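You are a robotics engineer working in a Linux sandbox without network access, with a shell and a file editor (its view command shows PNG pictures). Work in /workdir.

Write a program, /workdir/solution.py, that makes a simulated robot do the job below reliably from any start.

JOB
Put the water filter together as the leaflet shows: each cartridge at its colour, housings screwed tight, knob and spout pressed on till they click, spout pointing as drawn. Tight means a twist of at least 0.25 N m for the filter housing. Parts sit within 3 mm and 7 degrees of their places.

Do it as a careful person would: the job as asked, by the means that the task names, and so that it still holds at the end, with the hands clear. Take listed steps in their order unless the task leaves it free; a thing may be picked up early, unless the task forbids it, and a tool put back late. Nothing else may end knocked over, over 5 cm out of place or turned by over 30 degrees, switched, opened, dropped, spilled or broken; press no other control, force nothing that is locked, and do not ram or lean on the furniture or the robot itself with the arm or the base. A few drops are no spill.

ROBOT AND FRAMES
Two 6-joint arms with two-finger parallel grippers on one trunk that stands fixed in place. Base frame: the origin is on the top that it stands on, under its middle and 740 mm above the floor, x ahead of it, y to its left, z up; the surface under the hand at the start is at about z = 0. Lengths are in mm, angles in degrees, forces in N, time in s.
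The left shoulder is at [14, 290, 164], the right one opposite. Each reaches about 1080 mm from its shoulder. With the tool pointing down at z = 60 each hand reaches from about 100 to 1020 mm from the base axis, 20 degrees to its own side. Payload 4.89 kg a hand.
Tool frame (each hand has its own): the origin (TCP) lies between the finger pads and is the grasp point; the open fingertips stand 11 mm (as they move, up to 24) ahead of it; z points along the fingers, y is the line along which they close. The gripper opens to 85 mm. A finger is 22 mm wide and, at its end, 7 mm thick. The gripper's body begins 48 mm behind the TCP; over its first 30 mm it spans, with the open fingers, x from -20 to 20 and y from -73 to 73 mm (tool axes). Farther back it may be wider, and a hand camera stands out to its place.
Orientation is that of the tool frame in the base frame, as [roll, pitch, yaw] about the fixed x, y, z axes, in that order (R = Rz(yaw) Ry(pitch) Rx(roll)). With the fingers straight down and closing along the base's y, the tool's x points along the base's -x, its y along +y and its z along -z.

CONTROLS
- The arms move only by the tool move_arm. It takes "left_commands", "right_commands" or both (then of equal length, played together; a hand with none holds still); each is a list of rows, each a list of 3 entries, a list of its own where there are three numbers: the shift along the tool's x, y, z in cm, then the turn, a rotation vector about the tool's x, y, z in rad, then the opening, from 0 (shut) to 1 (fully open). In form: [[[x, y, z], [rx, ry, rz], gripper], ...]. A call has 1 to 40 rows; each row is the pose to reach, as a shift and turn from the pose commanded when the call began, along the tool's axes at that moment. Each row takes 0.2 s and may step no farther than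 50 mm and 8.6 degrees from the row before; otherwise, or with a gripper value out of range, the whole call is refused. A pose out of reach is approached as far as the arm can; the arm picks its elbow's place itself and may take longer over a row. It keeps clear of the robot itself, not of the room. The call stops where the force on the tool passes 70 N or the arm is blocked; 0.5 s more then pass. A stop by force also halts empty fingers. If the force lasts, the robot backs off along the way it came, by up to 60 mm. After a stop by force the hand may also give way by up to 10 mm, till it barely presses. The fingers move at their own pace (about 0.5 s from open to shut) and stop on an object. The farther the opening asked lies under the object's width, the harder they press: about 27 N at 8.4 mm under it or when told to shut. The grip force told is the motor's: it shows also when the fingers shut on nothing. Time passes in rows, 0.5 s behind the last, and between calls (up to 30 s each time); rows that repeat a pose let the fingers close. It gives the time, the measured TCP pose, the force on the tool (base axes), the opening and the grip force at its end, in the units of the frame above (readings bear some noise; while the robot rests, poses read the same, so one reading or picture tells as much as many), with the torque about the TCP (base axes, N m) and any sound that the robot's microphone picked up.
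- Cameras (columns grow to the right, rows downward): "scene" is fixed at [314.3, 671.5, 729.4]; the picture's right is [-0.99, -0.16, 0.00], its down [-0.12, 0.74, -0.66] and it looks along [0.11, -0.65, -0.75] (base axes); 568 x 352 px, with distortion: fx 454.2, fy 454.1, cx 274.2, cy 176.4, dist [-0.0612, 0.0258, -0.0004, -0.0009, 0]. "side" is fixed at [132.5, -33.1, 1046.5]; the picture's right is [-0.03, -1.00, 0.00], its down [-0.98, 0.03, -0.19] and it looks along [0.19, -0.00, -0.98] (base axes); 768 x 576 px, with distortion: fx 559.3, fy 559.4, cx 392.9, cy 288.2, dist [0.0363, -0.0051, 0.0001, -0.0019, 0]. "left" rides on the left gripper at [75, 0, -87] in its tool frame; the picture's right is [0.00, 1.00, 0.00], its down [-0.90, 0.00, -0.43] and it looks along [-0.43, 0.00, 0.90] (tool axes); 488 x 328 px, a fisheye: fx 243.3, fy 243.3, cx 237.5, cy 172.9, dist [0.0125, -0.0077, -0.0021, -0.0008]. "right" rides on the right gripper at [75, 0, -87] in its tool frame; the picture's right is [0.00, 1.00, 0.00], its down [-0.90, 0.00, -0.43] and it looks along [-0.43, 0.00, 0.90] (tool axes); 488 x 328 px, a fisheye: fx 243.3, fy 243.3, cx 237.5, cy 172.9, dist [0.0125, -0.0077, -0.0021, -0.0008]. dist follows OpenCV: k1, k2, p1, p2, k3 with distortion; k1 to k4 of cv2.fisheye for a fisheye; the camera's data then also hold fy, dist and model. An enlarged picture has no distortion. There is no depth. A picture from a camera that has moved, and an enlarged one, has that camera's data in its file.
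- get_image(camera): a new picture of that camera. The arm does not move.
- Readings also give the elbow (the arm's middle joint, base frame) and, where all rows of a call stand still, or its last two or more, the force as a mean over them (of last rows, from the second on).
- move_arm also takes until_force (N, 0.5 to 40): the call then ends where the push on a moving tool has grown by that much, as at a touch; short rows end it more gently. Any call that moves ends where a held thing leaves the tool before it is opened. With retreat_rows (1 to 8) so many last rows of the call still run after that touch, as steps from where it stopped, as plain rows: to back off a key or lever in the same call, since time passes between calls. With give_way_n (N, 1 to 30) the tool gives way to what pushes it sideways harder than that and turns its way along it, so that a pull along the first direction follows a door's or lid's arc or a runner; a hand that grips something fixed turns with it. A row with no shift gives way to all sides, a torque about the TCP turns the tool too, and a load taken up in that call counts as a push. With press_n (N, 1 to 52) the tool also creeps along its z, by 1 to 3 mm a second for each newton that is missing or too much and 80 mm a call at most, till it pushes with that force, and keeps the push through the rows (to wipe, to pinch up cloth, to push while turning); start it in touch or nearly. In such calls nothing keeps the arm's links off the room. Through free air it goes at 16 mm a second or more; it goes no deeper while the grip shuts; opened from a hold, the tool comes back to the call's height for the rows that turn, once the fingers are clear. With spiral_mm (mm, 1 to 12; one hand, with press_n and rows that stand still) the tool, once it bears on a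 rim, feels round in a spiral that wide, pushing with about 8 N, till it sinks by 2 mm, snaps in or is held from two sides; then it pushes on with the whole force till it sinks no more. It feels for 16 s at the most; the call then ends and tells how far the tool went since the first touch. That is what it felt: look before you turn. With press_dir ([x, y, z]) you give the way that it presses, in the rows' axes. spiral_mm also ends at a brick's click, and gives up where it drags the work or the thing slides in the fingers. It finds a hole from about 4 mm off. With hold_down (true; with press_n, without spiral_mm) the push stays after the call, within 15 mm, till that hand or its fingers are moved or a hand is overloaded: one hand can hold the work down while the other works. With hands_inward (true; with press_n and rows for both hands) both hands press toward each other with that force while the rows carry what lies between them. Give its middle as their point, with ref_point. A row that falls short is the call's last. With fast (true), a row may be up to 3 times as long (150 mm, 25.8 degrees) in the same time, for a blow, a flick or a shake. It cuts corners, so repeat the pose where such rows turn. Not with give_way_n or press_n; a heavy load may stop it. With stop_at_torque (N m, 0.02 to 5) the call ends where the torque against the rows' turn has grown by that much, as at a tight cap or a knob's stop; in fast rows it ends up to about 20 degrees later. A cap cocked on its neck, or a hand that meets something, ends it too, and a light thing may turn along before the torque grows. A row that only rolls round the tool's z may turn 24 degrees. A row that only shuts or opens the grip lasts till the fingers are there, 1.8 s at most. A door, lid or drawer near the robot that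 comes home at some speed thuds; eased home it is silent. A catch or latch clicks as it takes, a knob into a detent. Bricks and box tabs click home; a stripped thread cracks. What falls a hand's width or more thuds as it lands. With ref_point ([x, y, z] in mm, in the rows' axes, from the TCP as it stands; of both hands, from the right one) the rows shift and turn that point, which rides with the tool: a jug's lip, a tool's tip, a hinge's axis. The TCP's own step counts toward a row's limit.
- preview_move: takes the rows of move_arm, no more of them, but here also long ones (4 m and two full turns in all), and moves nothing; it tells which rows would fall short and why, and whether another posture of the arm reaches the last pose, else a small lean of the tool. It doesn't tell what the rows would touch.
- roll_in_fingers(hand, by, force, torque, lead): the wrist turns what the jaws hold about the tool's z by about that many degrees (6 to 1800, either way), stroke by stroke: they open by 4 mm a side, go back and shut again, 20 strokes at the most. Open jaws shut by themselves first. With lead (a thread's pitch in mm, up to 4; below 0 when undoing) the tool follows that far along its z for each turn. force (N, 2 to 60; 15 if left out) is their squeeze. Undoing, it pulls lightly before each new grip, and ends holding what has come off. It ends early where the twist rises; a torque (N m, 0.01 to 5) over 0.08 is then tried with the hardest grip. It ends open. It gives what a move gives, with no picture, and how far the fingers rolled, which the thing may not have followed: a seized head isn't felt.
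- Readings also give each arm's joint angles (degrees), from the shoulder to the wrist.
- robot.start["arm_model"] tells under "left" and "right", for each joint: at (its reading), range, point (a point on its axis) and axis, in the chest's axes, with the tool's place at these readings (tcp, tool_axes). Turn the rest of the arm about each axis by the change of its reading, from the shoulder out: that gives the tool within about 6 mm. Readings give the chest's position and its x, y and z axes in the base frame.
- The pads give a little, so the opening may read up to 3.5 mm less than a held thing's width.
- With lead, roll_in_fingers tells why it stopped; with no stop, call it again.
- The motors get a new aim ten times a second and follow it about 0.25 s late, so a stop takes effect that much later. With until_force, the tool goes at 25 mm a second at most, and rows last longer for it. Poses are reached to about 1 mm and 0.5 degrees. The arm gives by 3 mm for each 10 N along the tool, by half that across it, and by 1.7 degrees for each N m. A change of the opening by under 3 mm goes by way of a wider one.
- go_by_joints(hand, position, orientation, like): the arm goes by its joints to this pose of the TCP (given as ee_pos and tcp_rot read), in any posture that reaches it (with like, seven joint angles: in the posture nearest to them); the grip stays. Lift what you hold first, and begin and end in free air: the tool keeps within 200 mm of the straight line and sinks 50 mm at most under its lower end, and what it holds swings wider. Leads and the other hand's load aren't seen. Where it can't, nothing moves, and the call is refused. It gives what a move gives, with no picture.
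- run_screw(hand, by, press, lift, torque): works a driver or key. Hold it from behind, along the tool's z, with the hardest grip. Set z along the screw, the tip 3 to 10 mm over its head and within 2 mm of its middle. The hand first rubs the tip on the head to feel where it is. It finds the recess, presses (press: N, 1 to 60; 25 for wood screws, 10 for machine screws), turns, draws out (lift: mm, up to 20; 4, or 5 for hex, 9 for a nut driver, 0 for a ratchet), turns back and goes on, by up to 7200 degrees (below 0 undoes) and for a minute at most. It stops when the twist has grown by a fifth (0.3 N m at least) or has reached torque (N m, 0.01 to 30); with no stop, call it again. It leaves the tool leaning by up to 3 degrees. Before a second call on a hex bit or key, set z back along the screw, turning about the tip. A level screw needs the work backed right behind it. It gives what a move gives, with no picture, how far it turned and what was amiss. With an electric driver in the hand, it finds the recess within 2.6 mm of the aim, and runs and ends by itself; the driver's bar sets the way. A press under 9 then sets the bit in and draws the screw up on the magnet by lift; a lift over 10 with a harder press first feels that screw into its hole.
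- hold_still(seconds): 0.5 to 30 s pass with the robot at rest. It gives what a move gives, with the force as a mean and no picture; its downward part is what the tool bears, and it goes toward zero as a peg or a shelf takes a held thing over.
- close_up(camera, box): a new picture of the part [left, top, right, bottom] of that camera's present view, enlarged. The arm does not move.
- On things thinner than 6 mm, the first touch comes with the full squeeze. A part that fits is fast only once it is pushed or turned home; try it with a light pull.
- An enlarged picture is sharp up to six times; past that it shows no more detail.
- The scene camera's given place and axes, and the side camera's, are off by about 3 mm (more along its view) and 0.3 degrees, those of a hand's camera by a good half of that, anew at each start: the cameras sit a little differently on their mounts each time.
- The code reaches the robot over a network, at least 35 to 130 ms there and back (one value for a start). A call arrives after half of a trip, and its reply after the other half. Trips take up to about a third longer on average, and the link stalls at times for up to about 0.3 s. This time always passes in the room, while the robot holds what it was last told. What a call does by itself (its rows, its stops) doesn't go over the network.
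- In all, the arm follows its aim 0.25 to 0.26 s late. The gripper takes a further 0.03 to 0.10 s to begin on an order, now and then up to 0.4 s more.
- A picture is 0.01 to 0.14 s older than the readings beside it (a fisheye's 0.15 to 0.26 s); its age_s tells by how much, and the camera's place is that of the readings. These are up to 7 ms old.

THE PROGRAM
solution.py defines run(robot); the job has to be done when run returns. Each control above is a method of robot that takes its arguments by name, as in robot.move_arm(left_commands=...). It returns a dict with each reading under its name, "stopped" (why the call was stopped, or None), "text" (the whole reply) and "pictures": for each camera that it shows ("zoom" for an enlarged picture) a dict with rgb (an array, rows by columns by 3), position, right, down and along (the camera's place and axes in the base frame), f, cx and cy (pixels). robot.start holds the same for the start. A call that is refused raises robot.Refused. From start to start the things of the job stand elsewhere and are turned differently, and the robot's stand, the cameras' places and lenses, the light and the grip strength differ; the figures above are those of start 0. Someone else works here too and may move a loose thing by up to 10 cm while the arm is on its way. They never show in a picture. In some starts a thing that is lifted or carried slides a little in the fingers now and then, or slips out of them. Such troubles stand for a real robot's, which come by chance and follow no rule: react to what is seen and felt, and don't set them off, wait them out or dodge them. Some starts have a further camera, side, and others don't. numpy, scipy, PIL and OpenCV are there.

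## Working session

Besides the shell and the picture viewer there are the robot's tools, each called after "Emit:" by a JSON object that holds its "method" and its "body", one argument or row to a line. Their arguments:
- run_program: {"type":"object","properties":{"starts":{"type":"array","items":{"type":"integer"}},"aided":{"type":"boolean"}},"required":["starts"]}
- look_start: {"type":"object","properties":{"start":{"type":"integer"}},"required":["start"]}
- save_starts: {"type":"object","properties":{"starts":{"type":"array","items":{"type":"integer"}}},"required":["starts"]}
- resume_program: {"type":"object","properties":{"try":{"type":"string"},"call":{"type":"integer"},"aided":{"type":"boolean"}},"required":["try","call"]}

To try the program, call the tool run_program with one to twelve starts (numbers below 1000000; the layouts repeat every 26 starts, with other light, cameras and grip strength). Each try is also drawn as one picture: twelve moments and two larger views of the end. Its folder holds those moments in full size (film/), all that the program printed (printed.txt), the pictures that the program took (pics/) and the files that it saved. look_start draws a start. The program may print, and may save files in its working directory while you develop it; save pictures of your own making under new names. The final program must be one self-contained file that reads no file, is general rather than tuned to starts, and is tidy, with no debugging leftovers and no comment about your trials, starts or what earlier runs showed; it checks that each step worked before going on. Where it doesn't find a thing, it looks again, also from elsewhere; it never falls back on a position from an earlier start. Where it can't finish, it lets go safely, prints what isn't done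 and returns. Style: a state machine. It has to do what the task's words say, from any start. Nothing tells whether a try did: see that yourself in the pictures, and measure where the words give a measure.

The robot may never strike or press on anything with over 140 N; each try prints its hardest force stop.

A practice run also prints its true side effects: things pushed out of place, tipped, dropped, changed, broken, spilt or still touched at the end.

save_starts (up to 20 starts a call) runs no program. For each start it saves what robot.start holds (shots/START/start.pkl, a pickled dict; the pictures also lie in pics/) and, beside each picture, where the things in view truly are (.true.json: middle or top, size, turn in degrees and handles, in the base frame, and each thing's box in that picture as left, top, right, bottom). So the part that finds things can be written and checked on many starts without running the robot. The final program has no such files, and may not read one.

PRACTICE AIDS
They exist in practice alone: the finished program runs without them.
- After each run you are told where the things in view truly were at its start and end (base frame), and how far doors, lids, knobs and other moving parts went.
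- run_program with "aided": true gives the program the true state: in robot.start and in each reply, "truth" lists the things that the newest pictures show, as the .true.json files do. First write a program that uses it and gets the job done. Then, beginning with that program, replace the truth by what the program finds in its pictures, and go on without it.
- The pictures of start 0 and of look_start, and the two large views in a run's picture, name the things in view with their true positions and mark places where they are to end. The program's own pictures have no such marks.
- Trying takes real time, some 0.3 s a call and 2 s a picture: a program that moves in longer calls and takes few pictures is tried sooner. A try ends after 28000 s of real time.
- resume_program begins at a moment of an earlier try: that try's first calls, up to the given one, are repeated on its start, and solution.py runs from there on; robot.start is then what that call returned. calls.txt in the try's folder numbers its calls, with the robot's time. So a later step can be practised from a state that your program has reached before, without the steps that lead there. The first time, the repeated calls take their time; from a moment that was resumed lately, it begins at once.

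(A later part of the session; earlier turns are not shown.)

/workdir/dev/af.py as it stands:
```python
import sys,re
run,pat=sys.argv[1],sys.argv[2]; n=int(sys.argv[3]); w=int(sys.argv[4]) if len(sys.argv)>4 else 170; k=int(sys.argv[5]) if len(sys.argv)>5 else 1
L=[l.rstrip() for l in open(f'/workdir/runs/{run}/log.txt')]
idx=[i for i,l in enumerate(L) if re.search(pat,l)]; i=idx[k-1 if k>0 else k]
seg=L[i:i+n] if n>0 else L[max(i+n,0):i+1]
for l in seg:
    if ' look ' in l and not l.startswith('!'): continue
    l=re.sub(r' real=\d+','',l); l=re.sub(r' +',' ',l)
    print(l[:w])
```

Emit:
{"method": "run_program", "body": {
  "starts": [53,62,63,70,73,56,67,58,76,77,78,79],
  "aided": true
}}

```text
start 53: the program ran to its end; ended at 1123 s after 558 calls; force stops 0; side effects: none; picture: runs/028_start53/film.png
truly, at the start (base frame, mm): filter seal middle [276.0, 183.0, 20.0], turned 70.0 degrees; sediment cartridge middle [459.0, 297.0, 45.0], turned -116.0 degrees; filter seal middle [250.0, 113.0, 20.0], turned 70.0 degrees; carbon cartridge middle [364.0, 296.0, 45.0], turned -101.0 degrees; filter seal middle [225.0, 42.0, 20.0], turned 70.0 degrees; mineral cartridge middle [426.0, 365.0, 45.0], turned -71.0 degrees; filter housing middle [204.0, -219.0, 59.0], turned 5.0 degrees; filter housing middle [326.0, -338.0, 59.0], turned 22.0 degrees; filter housing middle [290.0, -166.0, 59.0], turned -64.0 degrees; filter spout middle [495.0, -338.0, 101.0], turned -71.0 degrees; filter tap knob middle [166.0, -60.0, 12.0], turned -107.0 degrees; water filter leaflet middle [631.0, 15.0, 133.0], turned -83.0 degrees; spout holder middle [486.0, -310.0, 23.0], turned -96.0 degrees; water filter base middle [413.0, 30.0, 32.0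], turned -90.0 degrees; tall plate hoop middle [506.0, -580.0, 64.0], turned -90.0 degrees; tall plate hoop middle [464.0, -580.0, 64.0], turned -90.0 degrees
truly, at the end (base frame, mm): filter seal middle [403.0, -21.0, 33.0], turned 4.0 degrees; sediment cartridge middle [405.0, 149.0, 92.0], turned -118.0 degrees; filter seal middle [405.0, 149.0, 33.0], turned 11.0 degrees; carbon cartridge middle [404.0, 64.0, 92.0], turned -102.0 degrees; filter seal middle [404.0, 64.0, 33.0], turned 160.0 degrees; mineral cartridge middle [404.0, -21.0, 92.0], turned -72.0 degrees; filter housing middle [404.0, -21.0, 93.0], turned -54.0 degrees; filter housing middle [404.0, 64.0, 93.0], turned 46.0 degrees; filter housing middle [405.0, 149.0, 93.0], turned -73.0 degrees; filter spout middle [427.0, -137.0, 114.0], turned -91.0 degrees; filter tap knob middle [375.0, -109.0, 47.0], turned -78.0 degrees
plan schkP
carry: the seal slipped out of the fingers
DROP spout [ 448. -192.   73.]
carry: dropped on purpose
probe: the spout does not find its socket
The water filter is assembled.
t 1122.9 real 1767 calls 558

start 62: the program ran to its end; ended at 1053 s after 480 calls; force stops 0; side effects: none; picture: runs/028_start62/film.png
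truly, at the start (base frame, mm): filter seal middle [223.0, 73.0, 20.0], turned 107.0 degrees; sediment cartridge middle [419.0, 291.0, 45.0], turned 78.0 degrees; filter seal middle [244.0, 2.0, 20.0], turned 107.0 degrees; carbon cartridge middle [512.0, 155.0, 45.0], turned -149.0 degrees; filter seal middle [266.0, -70.0, 20.0], turned 107.0 degrees; mineral cartridge middle [284.0, 223.0, 45.0], turned -140.0 degrees; filter housing middle [277.0, -325.0, 59.0], turned 88.0 degrees; filter housing middle [414.0, -326.0, 59.0], turned 33.0 degrees; filter housing middle [365.0, -204.0, 59.0], turned 70.0 degrees; filter spout middle [520.0, -342.0, 101.0], turned -93.0 degrees; filter tap knob middle [276.0, -211.0, 12.0], turned 77.0 degrees; water filter leaflet middle [657.0, 49.0, 133.0], turned -88.0 degrees; tall plate hoop middle [464.0, -580.0, 64.0], turned -90.0 degrees; tall plate hoop middle [422.0, -580.0, 64.0], turned -90.0 degrees; tall plate hoop middle [506.0, -580.0, 64.0], turned -90.0 degrees; low plate hoop middle [378.0, -580.0, 46.0], turned -90.0 degrees
truly, at the end (base frame, mm): filter seal middle [404.0, 150.0, 33.0], turned 166.0 degrees; sediment cartridge middle [405.0, 150.0, 92.0], turned 62.0 degrees; filter seal middle [403.0, 64.0, 33.0], turned 166.0 degrees; carbon cartridge middle [403.0, 65.0, 92.0], turned -150.0 degrees; filter seal middle [402.0, -21.0, 33.0], turned 167.0 degrees; mineral cartridge middle [402.0, -20.0, 92.0], turned -141.0 degrees; filter housing middle [403.0, 65.0, 93.0], turned 48.0 degrees; filter housing middle [402.0, -20.0, 93.0], turned 69.0 degrees; filter housing middle [404.0, 150.0, 93.0], turned 58.0 degrees; filter spout middle [425.0, -136.0, 114.0], turned -91.0 degrees; filter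 tap knob middle [373.0, -108.0, 47.0], turned 91.0 degrees
plan schkP
DROP spout [ 485. -184.   74.]
carry: dropped on purpose
aim: the spout is not where it was seen
probe: the spout does not find its socket
The water filter is assembled.
t 1053.2 real 1686 calls 480

start 63: the program ran to its end; ended at 790 s after 354 calls; force stops 0; side effects: none; picture: runs/028_start63/film.png
truly, at the start (base frame, mm): filter seal middle [242.0, 171.0, 20.0], turned 87.0 degrees; sediment cartridge middle [264.0, 372.0, 45.0], turned 95.0 degrees; filter seal middle [238.0, 96.0, 20.0], turned 87.0 degrees; carbon cartridge middle [476.0, 298.0, 45.0], turned -81.0 degrees; filter seal middle [234.0, 21.0, 20.0], turned 87.0 degrees; mineral cartridge middle [248.0, 300.0, 45.0], turned -45.0 degrees; filter housing middle [282.0, -129.0, 59.0], turned 170.0 degrees; filter housing middle [361.0, -337.0, 59.0], turned 94.0 degrees; filter housing middle [402.0, -134.0, 59.0], turned 178.0 degrees; filter spout middle [591.0, -243.0, 101.0], turned -73.0 degrees; filter tap knob middle [256.0, -55.0, 12.0], turned 75.0 degrees; spout holder middle [583.0, -215.0, 23.0], turned -98.0 degrees; water filter leaflet middle [637.0, 71.0, 133.0], turned -91.0 degrees; tall plate hoop middle [506.0, -530.0, 64.0], turned -90.0 degrees; tall plate hoop middle [464.0, -530.0, 64.0], turned -90.0 degrees; water filter base middle [413.0, 80.0, 32.0], turned -90.0 degrees
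truly, at the end (base frame, mm): filter seal middle [404.0, 31.0, 33.0], turned 162.0 degrees; sediment cartridge middle [404.0, 200.0, 92.0], turned 6.0 degrees; filter seal middle [404.0, 200.0, 33.0], turned 176.0 degrees; carbon cartridge middle [405.0, 115.0, 92.0], turned -81.0 degrees; filter seal middle [403.0, 114.0, 33.0], turned 162.0 degrees; mineral cartridge middle [404.0, 29.0, 92.0], turned -91.0 degrees; filter housing middle [404.0, 200.0, 93.0], turned -167.0 degrees; filter housing middle [404.0, 115.0, 93.0], turned 54.0 degrees; filter housing middle [404.0, 30.0, 93.0], turned 139.0 degrees; filter spout middle [427.0, -86.0, 114.0], turned -90.0 degrees; filter tap knob middle [375.0, -58.0, 47.0], turned 45.0 degrees
plan schkP
DROP spout [ 602. -217.   69.]
carry: dropped on purpose
The water filter is assembled.
t 790.4 real 1257 calls 354

start 70: the program ran to its end; ended at 1059 s after 549 calls; force stops 0; side effects: none; picture: runs/028_start70/film.png
truly, at the start (base frame, mm): filter seal middle [210.0, 159.0, 20.0], turned 102.0 degrees; sediment cartridge middle [286.0, 337.0, 45.0], turned 21.0 degrees; filter seal middle [226.0, 86.0, 20.0], turned 102.0 degrees; carbon cartridge middle [436.0, 324.0, 45.0], turned -54.0 degrees; filter seal middle [241.0, 12.0, 20.0], turned 102.0 degrees; mineral cartridge middle [192.0, 363.0, 45.0], turned -47.0 degrees; filter housing middle [153.0, -172.0, 59.0], turned 42.0 degrees; filter housing middle [334.0, -280.0, 59.0], turned 167.0 degrees; filter housing middle [312.0, -180.0, 59.0], turned 55.0 degrees; filter spout middle [445.0, -268.0, 101.0], turned -60.0 degrees; filter tap knob middle [74.0, 24.0, 12.0], turned -71.0 degrees; water filter leaflet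 middle [615.0, 19.0, 133.0], turned -92.0 degrees; spout holder middle [431.0, -242.0, 23.0], turned -85.0 degrees; tall plate hoop middle [456.0, -530.0, 64.0], turned -90.0 degrees; water filter base middle [363.0, 80.0, 32.0], turned -90.0 degrees; tall plate hoop middle [414.0, -530.0, 64.0], turned -90.0 degrees
truly, at the end (base frame, mm): filter seal middle [353.0, 29.0, 33.0], turned 162.0 degrees; sediment cartridge middle [353.0, 198.0, 92.0], turned 6.0 degrees; filter seal middle [352.0, 198.0, 33.0], turned 163.0 degrees; carbon cartridge middle [353.0, 114.0, 92.0], turned -56.0 degrees; filter seal middle [352.0, 113.0, 33.0], turned 178.0 degrees; mineral cartridge middle [353.0, 29.0, 92.0], turned -167.0 degrees; filter housing middle [354.0, 28.0, 93.0], turned -15.0 degrees; filter housing middle [353.0, 113.0, 93.0], turned -170.0 degrees; filter housing middle [353.0, 198.0, 93.0], turned 43.0 degrees; filter spout middle [378.0, -87.0, 114.0], turned -89.0 degrees; filter tap knob middle [326.0, -60.0, 47.0], turned 94.0 degrees
plan schkP
shove: no hand can reach the knob
DROP spout [ 366. -110.   80.]
carry: dropped on purpose
probe: the spout does not find its socket
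probe: the spout does not find its socket
The water filter is assembled.
t 1058.8 real 1727 calls 549

start 73: the program ran to its end; ended at 208 s after 95 calls; force stops 0; side effects: wf seal2 is still touched; picture: runs/028_start73/film.png
truly, at the start (base frame, mm): filter seal middle [180.0, 241.0, 20.0], turned 81.0 degrees; sediment cartridge middle [232.0, 433.0, 45.0], turned 13.0 degrees; filter seal middle [169.0, 167.0, 20.0], turned 81.0 degrees; carbon cartridge middle [431.0, 393.0, 45.0], turned 137.0 degrees; filter seal middle [157.0, 92.0, 20.0], turned 81.0 degrees; mineral cartridge middle [369.0, 311.0, 45.0], turned -32.0 degrees; filter housing middle [111.0, -162.0, 59.0], turned 49.0 degrees; filter housing middle [304.0, -267.0, 59.0], turned 78.0 degrees; filter housing middle [315.0, -161.0, 59.0], turned 77.0 degrees; filter spout middle [477.0, -215.0, 101.0], turned -68.0 degrees; filter tap knob middle [78.0, 59.0, 12.0], turned -43.0 degrees; water filter leaflet middle [537.0, 103.0, 133.0], turned -85.0 degrees; spout holder middle [466.0, -188.0, 23.0], turned -93.0 degrees; water filter base middle [313.0, 80.0, 32.0], turned -90.0 degrees; seal board middle [169.0, 167.0, 9.0], turned -99.0 degrees
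truly, at the end (base frame, mm): filter seal middle [181.0, 241.0, 20.0], turned 81.0 degrees; sediment cartridge middle [232.0, 433.0, 45.0], turned 13.0 degrees; filter seal middle [169.0, 167.0, 20.0], turned 81.0 degrees; carbon cartridge middle [431.0, 393.0, 45.0], turned 137.0 degrees; filter seal middle [109.0, 181.0, 34.0], turned 124.0 degrees; mineral cartridge middle [369.0, 311.0, 45.0], turned -32.0 degrees; filter housing middle [111.0, -162.0, 59.0], turned 49.0 degrees; filter housing middle [304.0, -267.0, 59.0], turned 78.0 degrees; filter housing middle [315.0, -161.0, 59.0], turned 77.0 degrees; filter spout middle [477.0, -215.0, 101.0], turned -68.0 degrees; filter tap knob middle [78.0, 59.0, 12.0], turned -43.0 degrees; seal board middle [169.0, 167.0, 9.0], turned -99.0 degrees; water filter base middle [312.0, 81.0, 32.0], turned -90.0 degrees; water filter leaflet middle [537.0, 103.0, 133.0], turned -85.0 degrees
plan schkP
insert: the seal does not find its seat
insert: the seal does not find its seat
insert: the seal does not find its seat
carry: there is no way to take the seal along
carry: there is no way to take the seal along
carry: there is no way to take the seal along
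carry: there is no way to take the seal along
finish: the left arm did not get to its goal: out of reach
Not done: the seal at (-120, 0) on the base.
Not done: the seal at (-35, 0) on the base.
Not done: the seal at (50, 0) on the base.
Not done: the yellow cartridge at (-120, 0) on the base.
Not done: the black cartridge at (-35, 0) on the base.
Not done: the green cartridge at (50, 0) on the base.
Not done: the housing at (-120, 0) on the base.
Not done: the housing at (-35, 0) on the base.
Not done: the housing at (50, 0) on the base.
Not done: the knob at (138, -28) on the base.
Not done: the spout at (138, 24) on the base.
t 207.5 real 378 calls 95

start 56: the program ran to its end; ended at 972 s after 439 calls; force stops 2, the hardest at 82 N; side effects: none; picture: runs/028_start56/film.png
truly, at the start (base frame, mm): filter seal middle [275.0, 312.0, 20.0], turned 90.0 degrees; sediment cartridge middle [450.0, 488.0, 45.0], turned 30.0 degrees; filter seal middle [275.0, 237.0, 20.0], turned 90.0 degrees; carbon cartridge middle [506.0, 386.0, 45.0], turned 169.0 degrees; filter seal middle [275.0, 162.0, 20.0], turned 90.0 degrees; mineral cartridge middle [440.0, 398.0, 45.0], turned 166.0 degrees; filter housing middle [203.0, -86.0, 59.0], turned -62.0 degrees; filter housing middle [296.0, -131.0, 59.0], turned 110.0 degrees; filter housing middle [383.0, -73.0, 59.0], turned -173.0 degrees; filter spout middle [581.0, -111.0, 101.0], turned -87.0 degrees; filter tap knob middle [265.0, 10.0, 12.0], turned 170.0 degrees; spout holder middle [580.0, -82.0, 23.0], turned -112.0 degrees; water filter leaflet middle [663.0, 230.0, 133.0], turned -90.0 degrees; water filter base middle [413.0, 180.0, 32.0], turned -90.0 degrees; tall plate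 hoop middle [506.0, -430.0, 64.0], turned -90.0 degrees
truly, at the end (base frame, mm): filter seal middle [378.0, 152.0, 33.0], turned 9.0 degrees; sediment cartridge middle [395.0, 321.0, 92.0], turned 6.0 degrees; filter seal middle [386.0, 237.0, 33.0], turned 159.0 degrees; carbon cartridge middle [386.0, 237.0, 92.0], turned 163.0 degrees; filter seal middle [394.0, 322.0, 33.0], turned 159.0 degrees; mineral cartridge middle [378.0, 152.0, 92.0], turned 145.0 degrees; filter housing middle [395.0, 321.0, 93.0], turned -15.0 degrees; filter housing middle [377.0, 152.0, 93.0], turned 63.0 degrees; filter housing middle [386.0, 237.0, 93.0], turned 144.0 degrees; filter spout middle [371.0, 45.0, 115.0], turned -140.0 degrees; filter tap knob middle [340.0, 67.0, 47.0], turned -166.0 degrees
plan schkP
DROP spout [479.  -4.  82.]
carry: dropped on purpose
trace: the right arm did not get to its goal: stopped in row 5 (right hand): the arm was blocked (hand on something outside); the commanded pose is now the measured one
shove: no hand can reach the spout
inspect: the left arm did not get to its goal: stopped in row 19 (left hand): the force on the tool passed its limit at 70 N (the readings are from after the stop); the commanded pose is now the measured one
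inspect: the right arm did not get to its goal: stopped in row 14 (right hand): the force on the tool passed its limit at 82 N (the readings are from after the stop); the commanded pose is now the measured one
inspect: the spout is not where it seemed to be
Not done: the spout at (138, 24) on the base.
t 972.4 real 1605 calls 439

start 67: the program ran to its end; ended at 1044 s after 516 calls; force stops 0; side effects: none; picture: runs/028_start67/film.png
truly, at the start (base frame, mm): filter seal middle [158.0, 151.0, 20.0], turned 83.0 degrees; sediment cartridge middle [307.0, 507.0, 45.0], turned -122.0 degrees; filter seal middle [149.0, 77.0, 20.0], turned 83.0 degrees; carbon cartridge middle [401.0, 351.0, 45.0], turned 36.0 degrees; filter seal middle [140.0, 2.0, 20.0], turned 83.0 degrees; mineral cartridge middle [224.0, 413.0, 45.0], turned -103.0 degrees; filter housing middle [208.0, -211.0, 59.0], turned -96.0 degrees; filter housing middle [322.0, -278.0, 59.0], turned -31.0 degrees; filter housing middle [347.0, -125.0, 59.0], turned 136.0 degrees; filter spout middle [508.0, -210.0, 101.0], turned -88.0 degrees; filter tap knob middle [221.0, -133.0, 12.0], turned 64.0 degrees; water filter leaflet middle [557.0, 180.0, 133.0], turned -91.0 degrees; spout holder middle [507.0, -181.0, 23.0], turned -113.0 degrees; water filter base middle [313.0, 130.0, 32.0], turned -90.0 degrees; tall plate hoop middle [406.0, -480.0, 64.0], turned -90.0 degrees; tall plate hoop middle [364.0, -480.0, 64.0], turned -90.0 degrees
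truly, at the end (base frame, mm): filter seal middle [303.0, 166.0, 33.0], turned 158.0 degrees; sediment cartridge middle [303.0, 252.0, 92.0], turned -122.0 degrees; filter seal middle [303.0, 251.0, 33.0], turned 158.0 degrees; carbon cartridge middle [303.0, 167.0, 92.0], turned 36.0 degrees; filter seal middle [303.0, 81.0, 33.0], turned 24.0 degrees; mineral cartridge middle [303.0, 81.0, 92.0], turned -148.0 degrees; filter housing middle [303.0, 81.0, 93.0], turned -141.0 degrees; filter housing middle [303.0, 251.0, 93.0], turned -40.0 degrees; filter housing middle [303.0, 166.0, 93.0], turned -97.0 degrees; filter spout middle [280.0, -34.0, 23.0], turned 69.0 degrees; filter tap knob middle [274.0, -7.0, 47.0], turned -176.0 degrees
plan schkP
DROP spout [ 463. -110.   72.]
carry: dropped on purpose
probe: the spout does not find its socket
probe: the spout does not find its socket
probe: the spout does not find its socket
carry: there is no way to take the spout along
carry: there is no way to take the spout along
Not done: the spout at (138, 24) on the base.
t 1044.2 real 1694 calls 516

start 58: the program ran to its end; ended at 909 s after 444 calls; force stops 0; side effects: none; picture: runs/028_start58/film.png
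truly, at the start (base frame, mm): filter seal middle [139.0, 208.0, 20.0], turned 96.0 degrees; sediment cartridge middle [192.0, 506.0, 45.0], turned -105.0 degrees; filter seal middle [147.0, 133.0, 20.0], turned 96.0 degrees; carbon cartridge middle [351.0, 408.0, 45.0], turned -99.0 degrees; filter seal middle [155.0, 58.0, 20.0], turned 96.0 degrees; mineral cartridge middle [139.0, 315.0, 45.0], turned -156.0 degrees; filter housing middle [112.0, -161.0, 59.0], turned -129.0 degrees; filter housing middle [209.0, -284.0, 59.0], turned -155.0 degrees; filter housing middle [266.0, -188.0, 59.0], turned 162.0 degrees; filter spout middle [386.0, -210.0, 101.0], turned -87.0 degrees; filter tap knob middle [170.0, -21.0, 12.0], turned -61.0 degrees; water filter leaflet middle [560.0, 40.0, 133.0], turned -93.0 degrees; spout holder middle [385.0, -181.0, 23.0], turned -112.0 degrees; tall plate hoop middle [406.0, -530.0, 64.0], turned -90.0 degrees; tall plate hoop middle [364.0, -530.0, 64.0], turned -90.0 degrees; tall plate hoop middle [322.0, -530.0, 64.0], turned -90.0 degrees
truly, at the end (base frame, mm): filter seal middle [302.0, 28.0, 33.0], turned 6.0 degrees; sediment cartridge middle [303.0, 197.0, 92.0], turned -60.0 degrees; filter seal middle [302.0, 112.0, 33.0], turned 171.0 degrees; carbon cartridge middle [303.0, 112.0, 92.0], turned -101.0 degrees; filter seal middle [303.0, 198.0, 33.0], turned -174.0 degrees; mineral cartridge middle [302.0, 26.0, 92.0], turned 119.0 degrees; filter housing middle [302.0, 112.0, 93.0], turned -172.0 degrees; filter housing middle [301.0, 27.0, 93.0], turned 86.0 degrees; filter housing middle [303.0, 197.0, 93.0], turned 152.0 degrees; filter spout middle [324.0, -89.0, 114.0], turned -91.0 degrees;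 filter tap knob middle [273.0, -61.0, 47.0], turned -120.0 degrees
plan schkP
carry: the housing slipped out of the fingers
DROP spout [317. -99. 107.]
carry: dropped on purpose
aim: the spout is not where it was seen
aim: the spout is not where it was seen
The water filter is assembled.
t 909.0 real 1456 calls 444

start 76: the program ran to its end; ended at 694 s after 399 calls; force stops 0; side effects: none; picture: runs/028_start76/film.png
truly, at the start (base frame, mm): filter seal middle [225.0, 344.0, 20.0], turned 81.0 degrees; sediment cartridge middle [404.0, 465.0, 45.0], turned -134.0 degrees; filter seal middle [213.0, 270.0, 20.0], turned 81.0 degrees; carbon cartridge middle [397.0, 398.0, 45.0], turned 154.0 degrees; filter seal middle [201.0, 196.0, 20.0], turned 81.0 degrees; mineral cartridge middle [209.0, 428.0, 45.0], turned 4.0 degrees; filter housing middle [119.0, -81.0, 59.0], turned 109.0 degrees; filter housing middle [365.0, -147.0, 59.0], turned 96.0 degrees; filter housing middle [297.0, -46.0, 59.0], turned 85.0 degrees; filter spout middle [528.0, -114.0, 101.0], turned -67.0 degrees; filter tap knob middle [208.0, 116.0, 12.0], turned -151.0 degrees; spout holder middle [516.0, -87.0, 23.0], turned -92.0 degrees; water filter leaflet middle [608.0, 231.0, 133.0], turned -91.0 degrees; water filter base middle [363.0, 180.0, 32.0], turned -90.0 degrees; seal board middle [213.0, 270.0, 9.0], turned -99.0 degrees
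truly, at the end (base frame, mm): filter seal middle [354.0, 128.0, 33.0], turned 5.0 degrees; sediment cartridge middle [355.0, 298.0, 92.0], turned -169.0 degrees; filter seal middle [354.0, 215.0, 33.0], turned 154.0 degrees; carbon cartridge middle [355.0, 214.0, 92.0], turned 152.0 degrees; filter seal middle [355.0, 299.0, 33.0], turned 5.0 degrees; mineral cartridge middle [147.0, 369.0, 17.0], turned 150.0 degrees; filter housing middle [119.0, -81.0, 59.0], turned 109.0 degrees; filter housing middle [365.0, -147.0, 59.0], turned 96.0 degrees; filter housing middle [297.0, -46.0, 59.0], turned 85.0 degrees; filter spout middle [528.0, -114.0, 101.0], turned -67.0 degrees; filter tap knob middle [208.0, 116.0, 12.0], turned -151.0 degrees
plan schkP
align: the seal is not to be made out in the fingers
align: the seal is not to be made out in the fingers
grasp: the green cartridge slipped out of the fingers
shove: the left arm did not get to its goal: out of reach
inspect: the right arm did not get to its goal: stopped in row 15 (right hand): the arm was blocked (arm near the robot's body); the commanded pose is now the measured one
shove: the right arm did not get to its goal: out of reach
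shove: the left arm did not get to its goal: out of reach
inspect: the right arm did not get to its goal: stopped in row 21 (right hand): the arm was blocked (arm near the robot's body); the commanded pose is now the measured one
shove: the left arm did not get to its goal: stopped in row 19 (left hand): the arm was blocked (arm near the robot's body); the commanded pose is now the measured one
Not done: the green cartridge at (50, 0) on the base.
Not done: the housing at (-120, 0) on the base.
Not done: the housing at (-35, 0) on the base.
Not done: the housing at (50, 0) on the base.
Not done: the knob at (138, -28) on the base.
Not done: the spout at (138, 24) on the base.
t 693.8 real 1038 calls 399

start 77: the program ran to its end; ended at 847 s after 400 calls; force stops 0; side effects: none; picture: runs/028_start77/film.png
truly, at the start (base frame, mm): filter seal middle [129.0, 298.0, 20.0], turned 96.0 degrees; sediment cartridge middle [322.0, 464.0, 45.0], turned 167.0 degrees; filter seal middle [137.0, 223.0, 20.0], turned 96.0 degrees; carbon cartridge middle [413.0, 238.0, 45.0], turned 115.0 degrees; filter seal middle [145.0, 149.0, 20.0], turned 96.0 degrees; mineral cartridge middle [219.0, 398.0, 45.0], turned 64.0 degrees; filter housing middle [4.0, 92.0, 59.0], turned -10.0 degrees; filter housing middle [178.0, -138.0, 59.0], turned -60.0 degrees; filter housing middle [199.0, -3.0, 59.0], turned 118.0 degrees; filter spout middle [286.0, -213.0, 101.0], turned -86.0 degrees; filter tap knob middle [127.0, 0.0, 12.0], turned 102.0 degrees; water filter leaflet middle [559.0, 190.0, 133.0], turned -91.0 degrees; water filter base middle [313.0, 180.0, 32.0], turned -90.0 degrees; spout holder middle [284.0, -184.0, 23.0], turned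 -111.0 degrees; juicer sieve middle [285.0, 915.0, 32.0], turned 90.0 degrees
truly, at the end (base frame, mm): filter seal middle [303.0, 128.0, 33.0], turned 7.0 degrees; sediment cartridge middle [304.0, 298.0, 92.0], turned 167.0 degrees; filter seal middle [302.0, 214.0, 33.0], turned 21.0 degrees; carbon cartridge middle [304.0, 214.0, 92.0], turned 114.0 degrees; filter seal middle [303.0, 298.0, 33.0], turned 21.0 degrees; mineral cartridge middle [303.0, 128.0, 92.0], turned 18.0 degrees; filter housing middle [303.0, 128.0, 93.0], turned 143.0 degrees; filter housing middle [304.0, 298.0, 93.0], turned -74.0 degrees; filter housing middle [303.0, 213.0, 93.0], turned 77.0 degrees; filter spout middle [326.0, 13.0, 114.0], turned -91.0 degrees; filter tap knob middle [274.0, 41.0, 47.0], turned -79.0 degrees
plan schkP
DROP spout [342. -97.  90.]
carry: dropped on purpose
The water filter is assembled.
t 847.0 real 1395 calls 400

start 78: the program ran to its end; ended at 1022 s after 498 calls; force stops 0; side effects: none; picture: runs/028_start78/film.png
truly, at the start (base frame, mm): filter seal middle [230.0, 135.0, 20.0], turned 110.0 degrees; sediment cartridge middle [355.0, 342.0, 45.0], turned 109.0 degrees; filter seal middle [256.0, 64.0, 20.0], turned 110.0 degrees; carbon cartridge middle [513.0, 153.0, 45.0], turned 80.0 degrees; filter seal middle [281.0, -6.0, 20.0], turned 110.0 degrees; mineral cartridge middle [368.0, 238.0, 45.0], turned -97.0 degrees; filter housing middle [257.0, -235.0, 59.0], turned 13.0 degrees; filter housing middle [266.0, -335.0, 59.0], turned -7.0 degrees; filter housing middle [368.0, -203.0, 59.0], turned -31.0 degrees; filter spout middle [448.0, -347.0, 101.0], turned -60.0 degrees; filter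 tap knob middle [292.0, -147.0, 12.0], turned -73.0 degrees; tall plate hoop middle [506.0, -580.0, 64.0], turned -90.0 degrees; tall plate hoop middle [464.0, -580.0, 64.0], turned -90.0 degrees; water filter leaflet middle [661.0, 56.0, 133.0], turned -91.0 degrees; tall plate hoop middle [422.0, -580.0, 64.0], turned -90.0 degrees; low plate hoop middle [378.0, -580.0, 46.0], turned -90.0 degrees
truly, at the end (base frame, mm): filter seal middle [401.0, 149.0, 33.0], turned 169.0 degrees; sediment cartridge middle [401.0, 149.0, 92.0], turned 109.0 degrees; filter seal middle [401.0, 64.0, 33.0], turned 171.0 degrees; carbon cartridge middle [402.0, 64.0, 92.0], turned 80.0 degrees; filter seal middle [402.0, -21.0, 33.0], turned 155.0 degrees; mineral cartridge middle [403.0, -22.0, 92.0], turned -82.0 degrees; filter housing middle [402.0, 64.0, 93.0], turned -59.0 degrees; filter housing middle [402.0, -21.0, 93.0], turned -58.0 degrees; filter housing middle [401.0, 149.0, 93.0], turned -46.0 degrees; filter spout middle [428.0, -137.0, 114.0], turned -88.0 degrees; filter tap knob middle [375.0, -109.0, 47.0], turned -43.0 degrees
plan schkP
DROP spout [ 443. -192.   75.]
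carry: dropped on purpose
inspect: the spout is not where it seemed to be
probe: the spout does not find its socket
The water filter is assembled.
t 1022.3 real 1690 calls 498

start 79: the program ran to its end; ended at 900 s after 409 calls; force stops 0; side effects: none; picture: runs/028_start79/film.png
truly, at the start (base frame, mm): filter seal middle [276.0, 183.0, 20.0], turned 70.0 degrees; sediment cartridge middle [459.0, 297.0, 45.0], turned -116.0 degrees; filter seal middle [250.0, 113.0, 20.0], turned 70.0 degrees; carbon cartridge middle [364.0, 296.0, 45.0], turned -101.0 degrees; filter seal middle [225.0, 42.0, 20.0], turned 70.0 degrees; mineral cartridge middle [426.0, 365.0, 45.0], turned -71.0 degrees; filter housing middle [204.0, -219.0, 59.0], turned 5.0 degrees; filter housing middle [326.0, -338.0, 59.0], turned 22.0 degrees; filter housing middle [290.0, -166.0, 59.0], turned -64.0 degrees; filter spout middle [495.0, -338.0, 101.0], turned -71.0 degrees; filter tap knob middle [166.0, -60.0, 12.0], turned -107.0 degrees; spout holder middle [486.0, -310.0, 23.0], turned -96.0 degrees; water filter leaflet middle [631.0, 15.0, 133.0], turned -83.0 degrees; tall plate hoop middle [506.0, -580.0, 64.0], turned -90.0 degrees; tall plate hoop middle [464.0, -580.0, 64.0], turned -90.0 degrees; water filter base middle [413.0, 30.0, 32.0], turned -90.0 degrees
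truly, at the end (base frame, mm): filter seal middle [403.0, 64.0, 33.0], turned -4.0 degrees; sediment cartridge middle [402.0, 149.0, 92.0], turned -117.0 degrees; filter seal middle [403.0, 148.0, 33.0], turned 11.0 degrees; carbon cartridge middle [403.0, 64.0, 92.0], turned -101.0 degrees; filter seal middle [403.0, -21.0, 33.0], turned -147.0 degrees; mineral cartridge middle [403.0, -22.0, 92.0], turned -85.0 degrees; filter housing middle [403.0, -22.0, 93.0], turned 10.0 degrees; filter housing middle [402.0, 63.0, 93.0], turned 29.0 degrees; filter housing middle [402.0, 148.0, 93.0], turned -75.0 degrees; filter spout middle [426.0, -137.0, 114.0], turned -92.0 degrees; filter tap knob middle [375.0, -110.0, 47.0], turned -122.0 degrees
plan schkP
carry: the seal slipped out of the fingers
DROP spout [ 462. -235.   72.]
carry: dropped on purpose
align: the spout is not to be made out in the fingers
The water filter is assembled.
t 899.8 real 1491 calls 409
```

```bash
cd /workdir && python3 dev/af.py 028_start73 'CHOOSE \[0' 62 210
```

```text
CHOOSE [0 seal sb0] t=60 #39
 #41 l14 [159.5, 92.6, 95.1] [-179.9, -0.1, 89.8] F [0.1, -0.1, 0.4] Mz 0.01 gap 74.3
 grasp left SEAT slant 0 cost 37 [159.6 92. 35.3]
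AIM [0 seal sb0] t=74 #41
 fit v15 seal board sup 0.49 ev 42 at [168.8 169.9 -0. ] moved [1.4 3.6 0. ] turned 0.9 err [-0.2 2.9 0. ] tilt 0.0/0 (2)
 fit v15 seal sup 0.97 ev 56 at [157.6 91.6 17.4] moved [-2.1 -0.3 0. ] turned 0.0 err [ 0.6 -0.4 -0.2] tilt 0.0/0 (1)
GRASP [0 seal sb0] t=74 #43
 #44 l1 [156.1, 92.0, 83.1] [-179.9, -0.2, 89.9] F [0.2, -0.2, -0.2] Mz 0.02 gap 74.3
 #45 l10 {'until_force': 4} [158.2, 90.7, 34.5] [-179.9, -0.2, 89.9] F [0.3, 0.4, 0.2] Mz -0.04 gap 74.3
 #46 l1 [158.1, 90.6, 34.6] [179.7, 0.2, 89.9] F [0.7, -0.1, -0.5] Mz 0.01 gap 54.9
 #47 l4 [157.6, 91.8, 83.0] [-180.0, 0.0, 89.9] F [-1.4, 0.3, 0.3] Mz 0.0 gap 54.9
CARRY [0 seal sb0] t=82 #47
 #49 l15 [306.7, 199.6, 95.7] [179.8, 0.0, 179.9] F [1.1, -0.1, 1.0] Mz 0.04 gap 54.3
ALIGN [0 seal sb0] t=86 #49
 fit v16 seal HELD sup 0.93 ev 62 at [305.2 199.8 85.5] moved [ 0.6 0.3 -7.3] turned 1.7 err [ 1.1 -0.2 -0.1] tilt 1.4/0 (1)
 fit v16 base sup 0.73 ev 114 at [305.3 80. 0. ] moved [-0. 0. 0.] turned 0.0 err [0.8 0. 0. ] tilt 0.0/0 (1)
INSERT [0 seal sb0] t=86 #50
 #51 l2 [308.4, 199.9, 82.4] [-180.0, -1.3, 179.8] F [0.1, 0.2, -0.2] Mz -0.01 gap 54.3
 #52 l4 {'until_force': 3} [307.2, 199.0, 62.6] [179.9, -1.4, 179.8] F [0.0, -0.9, -0.6] Mz 0.02 gap 54.3
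 #53 l14 {'until_force': 3} [307.1, 199.2, 51.7] [179.9, -1.5, 179.8] F [-0.3, 1.2, 1.0] Mz 0.01 gap 54.3 stopped in row 8 (left hand): touch
 #54 l8 {'press_n': 8, 'spiral_mm': 4} [307.6, 200.6, 51.6] [-180.0, -1.8, 179.2] F [-0.1, -1.6, 0.5] Mz -0.01 gap 54.3 the left tool went since the first touch: [0.6, 1.6, 0.1] | stopped in row 8 (left hand): 
!!! insert Setback the seal does not find its seat
RECOVER [0 seal sb1] t=96 #54
 #56 l6 [306.9, 201.0, 112.0] [-180.0, -1.8, 179.2] F [-0.3, 0.1, -0.5] Mz 0.0 gap 54.3
CARRY [0 seal sb1] t=98 #56
 #58 l3 [306.5, 200.1, 89.0] [179.7, -1.3, 179.7] F [-0.5, 0.3, -0.6] Mz 0.0 gap 54.3
ALIGN [0 seal sb1] t=100 #58
 fit v17 seal HELD sup 0.93 ev 62 at [304.3 200.3 79.6] moved [ 0.4 0. -0.7] turned 0.7 err [0.3 0.3 1. ] tilt 0.6/1 (1)
 fit v17 base sup 0.68 ev 106 at [305.4 80.1 -0. ] moved [ 0.1 0.1 -0. ] turned 0.1 err [0.9 0.2 0. ] tilt 0.0/0 (1)
INSERT [0 seal sb1] t=100 #59
 #60 l1 [307.4, 199.6, 82.1] [-180.0, -0.9, 179.7] F [0.6, -0.6, 0.2] Mz -0.03 gap 54.3
 #61 l4 {'until_force': 3} [307.4, 199.5, 62.2] [-180.0, -0.9, 179.7] F [0.9, 0.2, 0.6] Mz 0.05 gap 54.3
 #62 l14 {'until_force': 3} [307.6, 200.3, 51.6] [-180.0, -0.9, 179.7] F [1.3, 0.7, 1.0] Mz -0.01 gap 54.3 stopped in row 8 (left hand): touch
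 #63 l8 {'press_n': 8, 'spiral_mm': 4} [306.1, 201.0, 51.2] [-180.0, -0.5, -179.3] F [-0.7, -4.4, 8.2] Mz -0.01 gap 54.3 the left tool went since the first touch: [-1.3, 0.5, 0.0]
!!! insert Setback the seal does not find its seat
RECOVER [0 seal sb2] t=122 #63
 #65 l6 [305.6, 201.6, 108.5] [-179.9, -0.8, -179.2] F [0.7, 0.9, -1.0] Mz -0.03 gap 54.3
SURVEY [0 seal sb2] t=124 #65
 #67 l16 [111.1, 179.8, 621.1] [-179.9, -0.2, 135.1] F [-0.5, 0.1, 0.0] Mz -0.01 gap 54.3
 #69 r10 [387.2, -142.2, 429.0] [179.9, -15.0, 180.0] F [-0.6, 0.2, 0.0] Mz 0.0 gap 85.3
 fit v19 spout sup 0.53 ev 0 at [ 466.1 -187.5 20. ] moved [-1. 0.3 0. ] turned 66.2 err [-0.3 1.2 -0.2] tilt 0.9/1 yaw -66 (1)
 scene base [303. 82. -0.]; leaflet [440. 99. 0.]; seal boar [170. 166. -0.]; spout hol [ 467. -188. 0.]; seal [182. 241. 17.]; seal [165. 166. 17.]; yellow ca [229. 432. 0.]; green car [371. 311. 0.]; housing 
CARRY [0 seal sb2] t=131 #71
 #73 r10 [111.1, -178.3, 622.1] [179.9, 0.1, -135.2] F [-0.2, -0.6, -0.5] Mz 0.02 gap 85.3
 #75 l17 [306.2, 201.6, 86.7] [179.7, -0.6, -179.9] F [-0.9, 0.1, 0.3] Mz 0.0 gap 54.0
ALIGN [0 seal sb2] t=140 #75
 fit v20 seal HELD sup 0.91 ev 60 at [304.7 201.5 83.6] moved [-0.5 -0. -6.3] turned 0.3 err [ 0.7 0.5 -0. ] tilt 0.5/1 (1)
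 fit v20 base sup 0.75 ev 113 at [304.8 81.2 -0. ] moved [ 1.5 -1.1 0. ] turned 0.1 err [1.3 0.2 0. ] tilt 0.0/0 (1)
INSERT [0 seal sb2] t=140 #76
 #77 l2 [306.1, 199.9, 75.4] [-179.9, -0.9, -179.9] F [0.4, 0.0, 0.0] Mz 0.02 gap 54.0
 #78 l4 {'until_force': 3} [304.9, 200.9, 55.4] [179.8, -1.4, -179.9] F [-0.7, -0.8, 0.3] Mz -0.01 gap 54.0
 #79 l14 {'until_force': 3} [305.8, 201.4, 51.6] [179.8, -1.3, -179.9] F [-0.4, 0.3, 0.0] Mz 0.02 gap 54.0 stopped in row 4 (left hand): touch
 #80 l8 {'press_n': 8, 'spiral_mm': 4} [305.9, 202.2, 51.5] [179.9, -0.7, 177.4] F [2.7, 1.7, 7.2] Mz 0.07 gap 54.0 the left tool went since the first touch: [0.2, 0.9, -0.1]
!!! insert Setback the seal does not find its seat
RECOVER [0 seal sb3] t=162 #80
 #82 l6 [304.2, 202.5, 109.1] [179.7, -1.2, 177.9] F [0.1, 0.0, 0.6] Mz -0.01 gap 54.0
```

```bash
cd /workdir && grep -n -E '^(!!!|[A-Z_]+ \[5)|grasp (left|right)|parts|scene' runs/028_start76/log.txt | sed -E 's/ real=[0-9]+//' | cut -c1-170 | sed -n '/CHOOSE \[5/,$p' | head -50; python3 dev/af.py 028_start76 'not to be made out' -7 200
```

```text
243:CHOOSE [5 green cartridge sb0] t=284 #173
246:     grasp right SEAT slant 0 cost 34 [210.  425.7  83.1]
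247:AIM [5 green cartridge sb0] t=294 #177
250:GRASP [5 green cartridge sb0] t=294 #179
255:!!! grasp Setback the green cartridge slipped out of the fingers
256:RECOVER [5 green cartridge sb1] t=301 #183
259:SURVEY [5 green cartridge sb1] t=304 #186
277:     scene base [356. 180.   0.]; leaflet [513. 231.   0.]; seal boar [216. 270.   0.]; spout hol [518. -87.   0.]; housing [ 364. -147.    0.]; housing [298. -50.  -
278:CHOOSE [5 green cartridge sb1] t=342 #212
279:INSPECT [5 green cartridge sb1] t=342 #212
292:     parts [154. 399.  18.] tilt 90 axis -110
293:CHOOSE [5 green cartridge sb1] t=363 #224
294:SHOVE [5 green cartridge sb1] t=363 #224
304:!!! shove Setback the left arm did not get to its goal: out of reach
305:RECOVER [5 green cartridge sb2] t=394 #235
308:SURVEY [5 green cartridge sb2] t=397 #238
336:     scene base [355. 179.   0.]; leaflet [513. 231.   0.]; seal boar [215. 270.   0.]; spout hol [519. -85.   0.]; housing [ 364. -147.    0.]; housing [298. -50.  -
337:CHOOSE [5 green cartridge sb2] t=468 #278
338:INSPECT [5 green cartridge sb2] t=468 #278
340:!!! inspect Setback the right arm did not get to its goal: stopped in row 15 (right hand): the arm was blocked (arm near the robot's body); the commanded pose is now 
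341:RECOVER [5 green cartridge sb3] t=482 #280
343:SURVEY [5 green cartridge sb3] t=483 #282
352:     scene base [356. 179.   0.]; leaflet [513. 237.   0.]; seal boar [216. 269.   0.]; spout hol [518. -87.   0.]; housing [ 364. -147.    0.]; housing [298. -50.  -
353:CHOOSE [5 green cartridge sb3] t=497 #293
354:SHOVE [5 green cartridge sb3] t=497 #293
358:!!! shove Setback the right arm did not get to its goal: out of reach
359:RECOVER [5 green cartridge sb4] t=510 #297
362:SURVEY [5 green cartridge sb4] t=513 #300
380:     scene base [356. 179.   0.]; leaflet [513. 231.   0.]; seal boar [215. 270.   0.]; spout hol [518. -87.   0.]; housing [ 364. -147.    0.]; housing [298. -50.  -
381:CHOOSE [5 green cartridge sb4] t=553 #326
382:INSPECT [5 green cartridge sb4] t=553 #326
398:     parts [148. 369.  18.] tilt 90 axis -120
399:CHOOSE [5 green cartridge sb4] t=589 #343
400:SHOVE [5 green cartridge sb4] t=589 #343
405:!!! shove Setback the left arm did not get to its goal: out of reach
406:RECOVER [5 green cartridge sb5] t=604 #349
409:SURVEY [5 green cartridge sb5] t=608 #352
426:     scene base [355. 179.   0.]; leaflet [513. 231.   0.]; seal boar [216. 270.   0.]; spout hol [517. -87.   0.]; housing [ 364. -147.    0.]; housing [298. -50.  -
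427:CHOOSE [5 green cartridge sb5] t=643 #376
428:INSPECT [5 green cartridge sb5] t=643 #376
431:!!! inspect Setback the right arm did not get to its goal: stopped in row 21 (right hand): the arm was blocked (arm near the robot's body); the commanded pose is now 
432:RECOVER [5 green cartridge sb6] t=658 #380
434:SURVEY [5 green cartridge sb6] t=660 #382
443:     scene base [356. 180.   0.]; leaflet [513. 237.   0.]; seal boar [216. 269.   0.]; spout hol [518. -87.   0.]; housing [ 364. -147.    0.]; housing [298. -50.  -
444:CHOOSE [5 green cartridge sb6] t=673 #393
445:SHOVE [5 green cartridge sb6] t=673 #393
448:!!! shove Setback the left arm did not get to its goal: stopped in row 19 (left hand): the arm was blocked (arm near the robot's body); the commanded pose is now the 
449:FINISH [5 green cartridge sb7] t=690 #397
ALIGN [1 seal sb0] t=116 #77
 fit v20 seal HELD sup 0.50 ev 47 at [356.9 216.2 77.1] moved [-1.5 0.6 0.7] turned 14.3 err [ 1.3 1.2 -4.6] tilt 14.4/10 (1)
 fit v20 base sup 0.86 ev 149 at [355.5 180.3 0. ] moved [ 0.2 -0.1 0. ] turned 0.1 err [1. 0.3 0. ] tilt 0.0/0 (1)
 #79 l2 [362.8, 214.9, 97.5] [-179.8, -29.5, 179.8] F [-0.6, -0.4, -0.9] Mz -0.04 gap 55.3
 fit v21 seal HELD sup 0.27 ev 40 at [354.9 215.7 79.1] moved [-0.1 0.3 -0.3] turned 0.2 err [-0.1 0.6 -4.5] tilt 0.2/14 (1)
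!!! align Setback the seal is not to be made out in the fingers
```

```bash
cd /workdir && cat src/b_kin.py
```

```text
# ---------------------------------------------------------------------------------------------
# The robot's shape
# ---------------------------------------------------------------------------------------------

SHOULDER_Z, UPPER_ARM, FOREARM, WRIST_SIDE, WRIST_LINK, TOOL_LENGTH = 164, 425, 392, 134, 100, 242
JOINT_LOW = vec(-168, -93, 8, -64, 22, -171)
JOINT_HIGH = vec(168, 110, 162, 271, 158, 171)
FULL_GAP = 85
CAMERA = Pose((75, 0, -87), turn(Y, -25.55) @ turn(UP, 90))
MAST = [post(0, 46, 50), Solid(Pose((-28, 0, 96)), (102, 28, 15)), rod((-7, 0, 50), (-195, 0, 930), 22)]
MAST_SPHERES = np.r_[[(0, 0, 20, 54)], np.linspace((-110, 0, 96, 32), (54, 0, 96, 32), 8),
                     np.linspace((-7, 0, 50, 23), (-195, 0, 930, 23), 50)]
ARM_FEET = [post(0, 100, 80, at=(60, y)) for y in (420, -420)]


def fingertip(gap):
    """How far the fingertips stand ahead of the TCP."""
    return np.sqrt(57.2 ** 2 - (gap / 2 - 5) ** 2) - 32.6


def hand_spheres(gap):
    """The gripper and its camera as rows of x, y, z and radius, in the tool frame."""
    half, tip = gap / 2, fingertip(gap)
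    finger = [(x, half + 3.5, tip - 3.5, 3.5) for x in (-8, 0, 8)]
    finger += [(x, half + 5, tip - 12, 5.5) for x in (-6, 6)]
    finger += [(x, half + 7, tip - back, 7.5) for x in (-4.5, 4.5) for back in (22, 33)]
    finger += [(x, half + out, tip - 50, 12) for x in (-6, 6) for out in (8, 22)]
    finger += [(x, 39 + half / 2, tip - 68, 15) for x in (-5, 5)]
    finger += [(x, 22 + half / 2, tip - 66, 15) for x in (-7, 7)]
    finger += [(x, 54 + half / 8, tip - 88, 16) for x in (-5, 5)]
    finger += [(0, 12, -70, 23), (0, 32, -72, 23), (0, 28, -92, 23)]
    body = [(0, 0, z, 41) for z in (-125, -155, -185)]
    body += [(-42, 0, -100, 23), (55, 0, -112, 14), (82, 0, -97, 24)]
    return np.array(finger + [(x, -y, z, r) for x, y, z, r in finger] + body)


class Kinematics:
    """One arm's joints and links. The left arm is the mirror image of the right one."""

    def __init__(self, side, base):
        self.mirror = vec(1, 1 if side == "right" else -1, 1)
        self.base = vec(base[0], base[1], 0)

    def joints(self, pose):
        """The elbow-up joint angles for a tool pose, or None where it is out of reach."""
        R = pose.R * np.outer(self.mirror, self.mirror)
        wrist = self.mirror * (pose.p - self.base) - TOOL_LENGTH * R[:, 2]
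        radius = np.hypot(wrist[0], wrist[1])
        if radius <= WRIST_SIDE:
            return None
        pan = np.arctan2(wrist[1], wrist[0]) - np.arcsin(WRIST_SIDE / radius)
        out, side = vec(np.cos(pan), np.sin(pan), 0), vec(-np.sin(pan), np.cos(pan), 0)
        link = unit(np.cross(R[:, 2], side))
        ahead, above = (wrist - WRIST_LINK * link) @ out, wrist[2] - WRIST_LINK * link[2] - SHOULDER_Z
        cosine = (ahead ** 2 + above ** 2 - UPPER_ARM ** 2 - FOREARM ** 2) / (2 * UPPER_ARM * FOREARM)
        if abs(cosine) > 1:
            return None
        elbow = np.arccos(cosine)
        lift = np.arctan2(ahead, above) - np.arctan2(FOREARM * np.sin(elbow), UPPER_ARM + FOREARM * cosine)
        roll = np.arctan2(R[:, 2] @ np.cross(R[:, 0], link), -link @ R[:, 0])
        return np.degrees([pan, lift, elbow, lift + elbow + np.arctan2(link[2], link @ out),
                           np.arccos(R[:, 2] @ side), roll])

    def reach(self, pose):
        """Like joints, but also None where a joint would be near its end."""
        q = self.joints(pose)
        return q if q is not None and np.all((q > JOINT_LOW) & (q < JOINT_HIGH)) else None

    def chain(self, qs):
        """For rows of joint angles: the axes and joints of the arm, and the tool's place and axes."""
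        pan, lift, elbow, pitch, swing, roll = np.radians(np.atleast_2d(qs)).T[:, :, None]
        out, side = np.cos(pan) * X + np.sin(pan) * Y, np.cos(pan) * Y - np.sin(pan) * X
        bend, slope = lift + elbow, pitch - lift - elbow
        joint2 = SHOULDER_Z * UP + 0 * out
        joint3 = joint2 + UPPER_ARM * (np.sin(lift) * out + np.cos(lift) * UP)
        joint4 = joint3 + FOREARM * (np.sin(bend) * out + np.cos(bend) * UP)
        link = np.cos(slope) * out + np.sin(slope) * UP
        z = np.cos(swing) * side + np.sin(swing) * np.cross(side, link)
        x = -np.cos(roll) * link - np.sin(roll) * np.cross(z, link)
        m = self.mirror
        side, link, x, z = m * side, m * link, m * x, m * z
        joints = [self.base + m * joint for joint in (joint2, joint3, joint4)]
        tcp = joints[2] + WRIST_SIDE * side + WRIST_LINK * link + TOOL_LENGTH * z
        return side, link, joints, tcp, np.stack([x, np.cross(z, x), z], axis=-1)

    def poses(self, qs):
        return [Pose(p, R) for p, R in zip(*self.chain(qs)[3:])]

    def spheres(self, qs, hand):
        """Centres and radii of spheres that fill the arm's groups of links, for rows of joint angles."""
        side, link, (shoulder, elbow, wrist), tcp, R = self.chain(qs)
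        corner = wrist + WRIST_SIDE * side

        def row(a, b, radius, count):
            return [(a + (b - a) * t, radius) for t in np.linspace(0, 1, count)]

        def group(items):
            return np.stack([c for c, _ in items], axis=1), np.array([r for _, r in items], float)

        return {
            "shoulder": group([(shoulder - 160 * UP, 80)] + row(shoulder - 110 * UP, shoulder + 10 * UP, 66, 4)
                              + row(shoulder + 50 * side, shoulder + 158 * side, 60, 4)),
            "upper arm": group(row(shoulder + 138 * side, elbow + 138 * side, 52, 11)
                               + row(elbow + 27 * side, elbow + 147 * side, 58, 4)),
            "forearm": group(row(elbow + 7 * side, wrist + 7 * side, 42, 11)
                             + row(wrist - 13 * side, wrist + 70 * side, 42, 3)),
            "wrist": group(row(corner - 10 * link, corner + 60 * link, 42, 3)
                           + row(tcp - 262 * R[..., 2], tcp - 215 * R[..., 2], 42, 2)),
            "link ends": group([(shoulder + 138 * side, 88), (wrist + 7 * side, 86), (wrist + 70 * side, 60),
                                (corner, 60), (corner + WRIST_LINK * link, 55)]),
            "hand": (tcp[:, None] + np.einsum("nij,kj->nki", R, hand[:, :3]), hand[:, 3]),
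        }


def joined(groups, without):
    """All groups of spheres but one, as one group."""
    centres, radii = zip(*(group for name, group in groups.items() if name != without))
    return np.concatenate(centres, axis=1), np.concatenate(radii)


def sphere_gap(a, b):
    """The least distance between two groups of spheres, for each row of joint angles."""
    (ca, ra), (cb, rb) = a, b
    squares = (ca ** 2).sum(-1)[:, :, None] + (cb ** 2).sum(-1)[:, None] - 2 * ca @ cb.transpose(0, 2, 1)
    return (np.sqrt(np.maximum(squares, 0)) - ra[:, None] - rb).min(axis=(1, 2))
```

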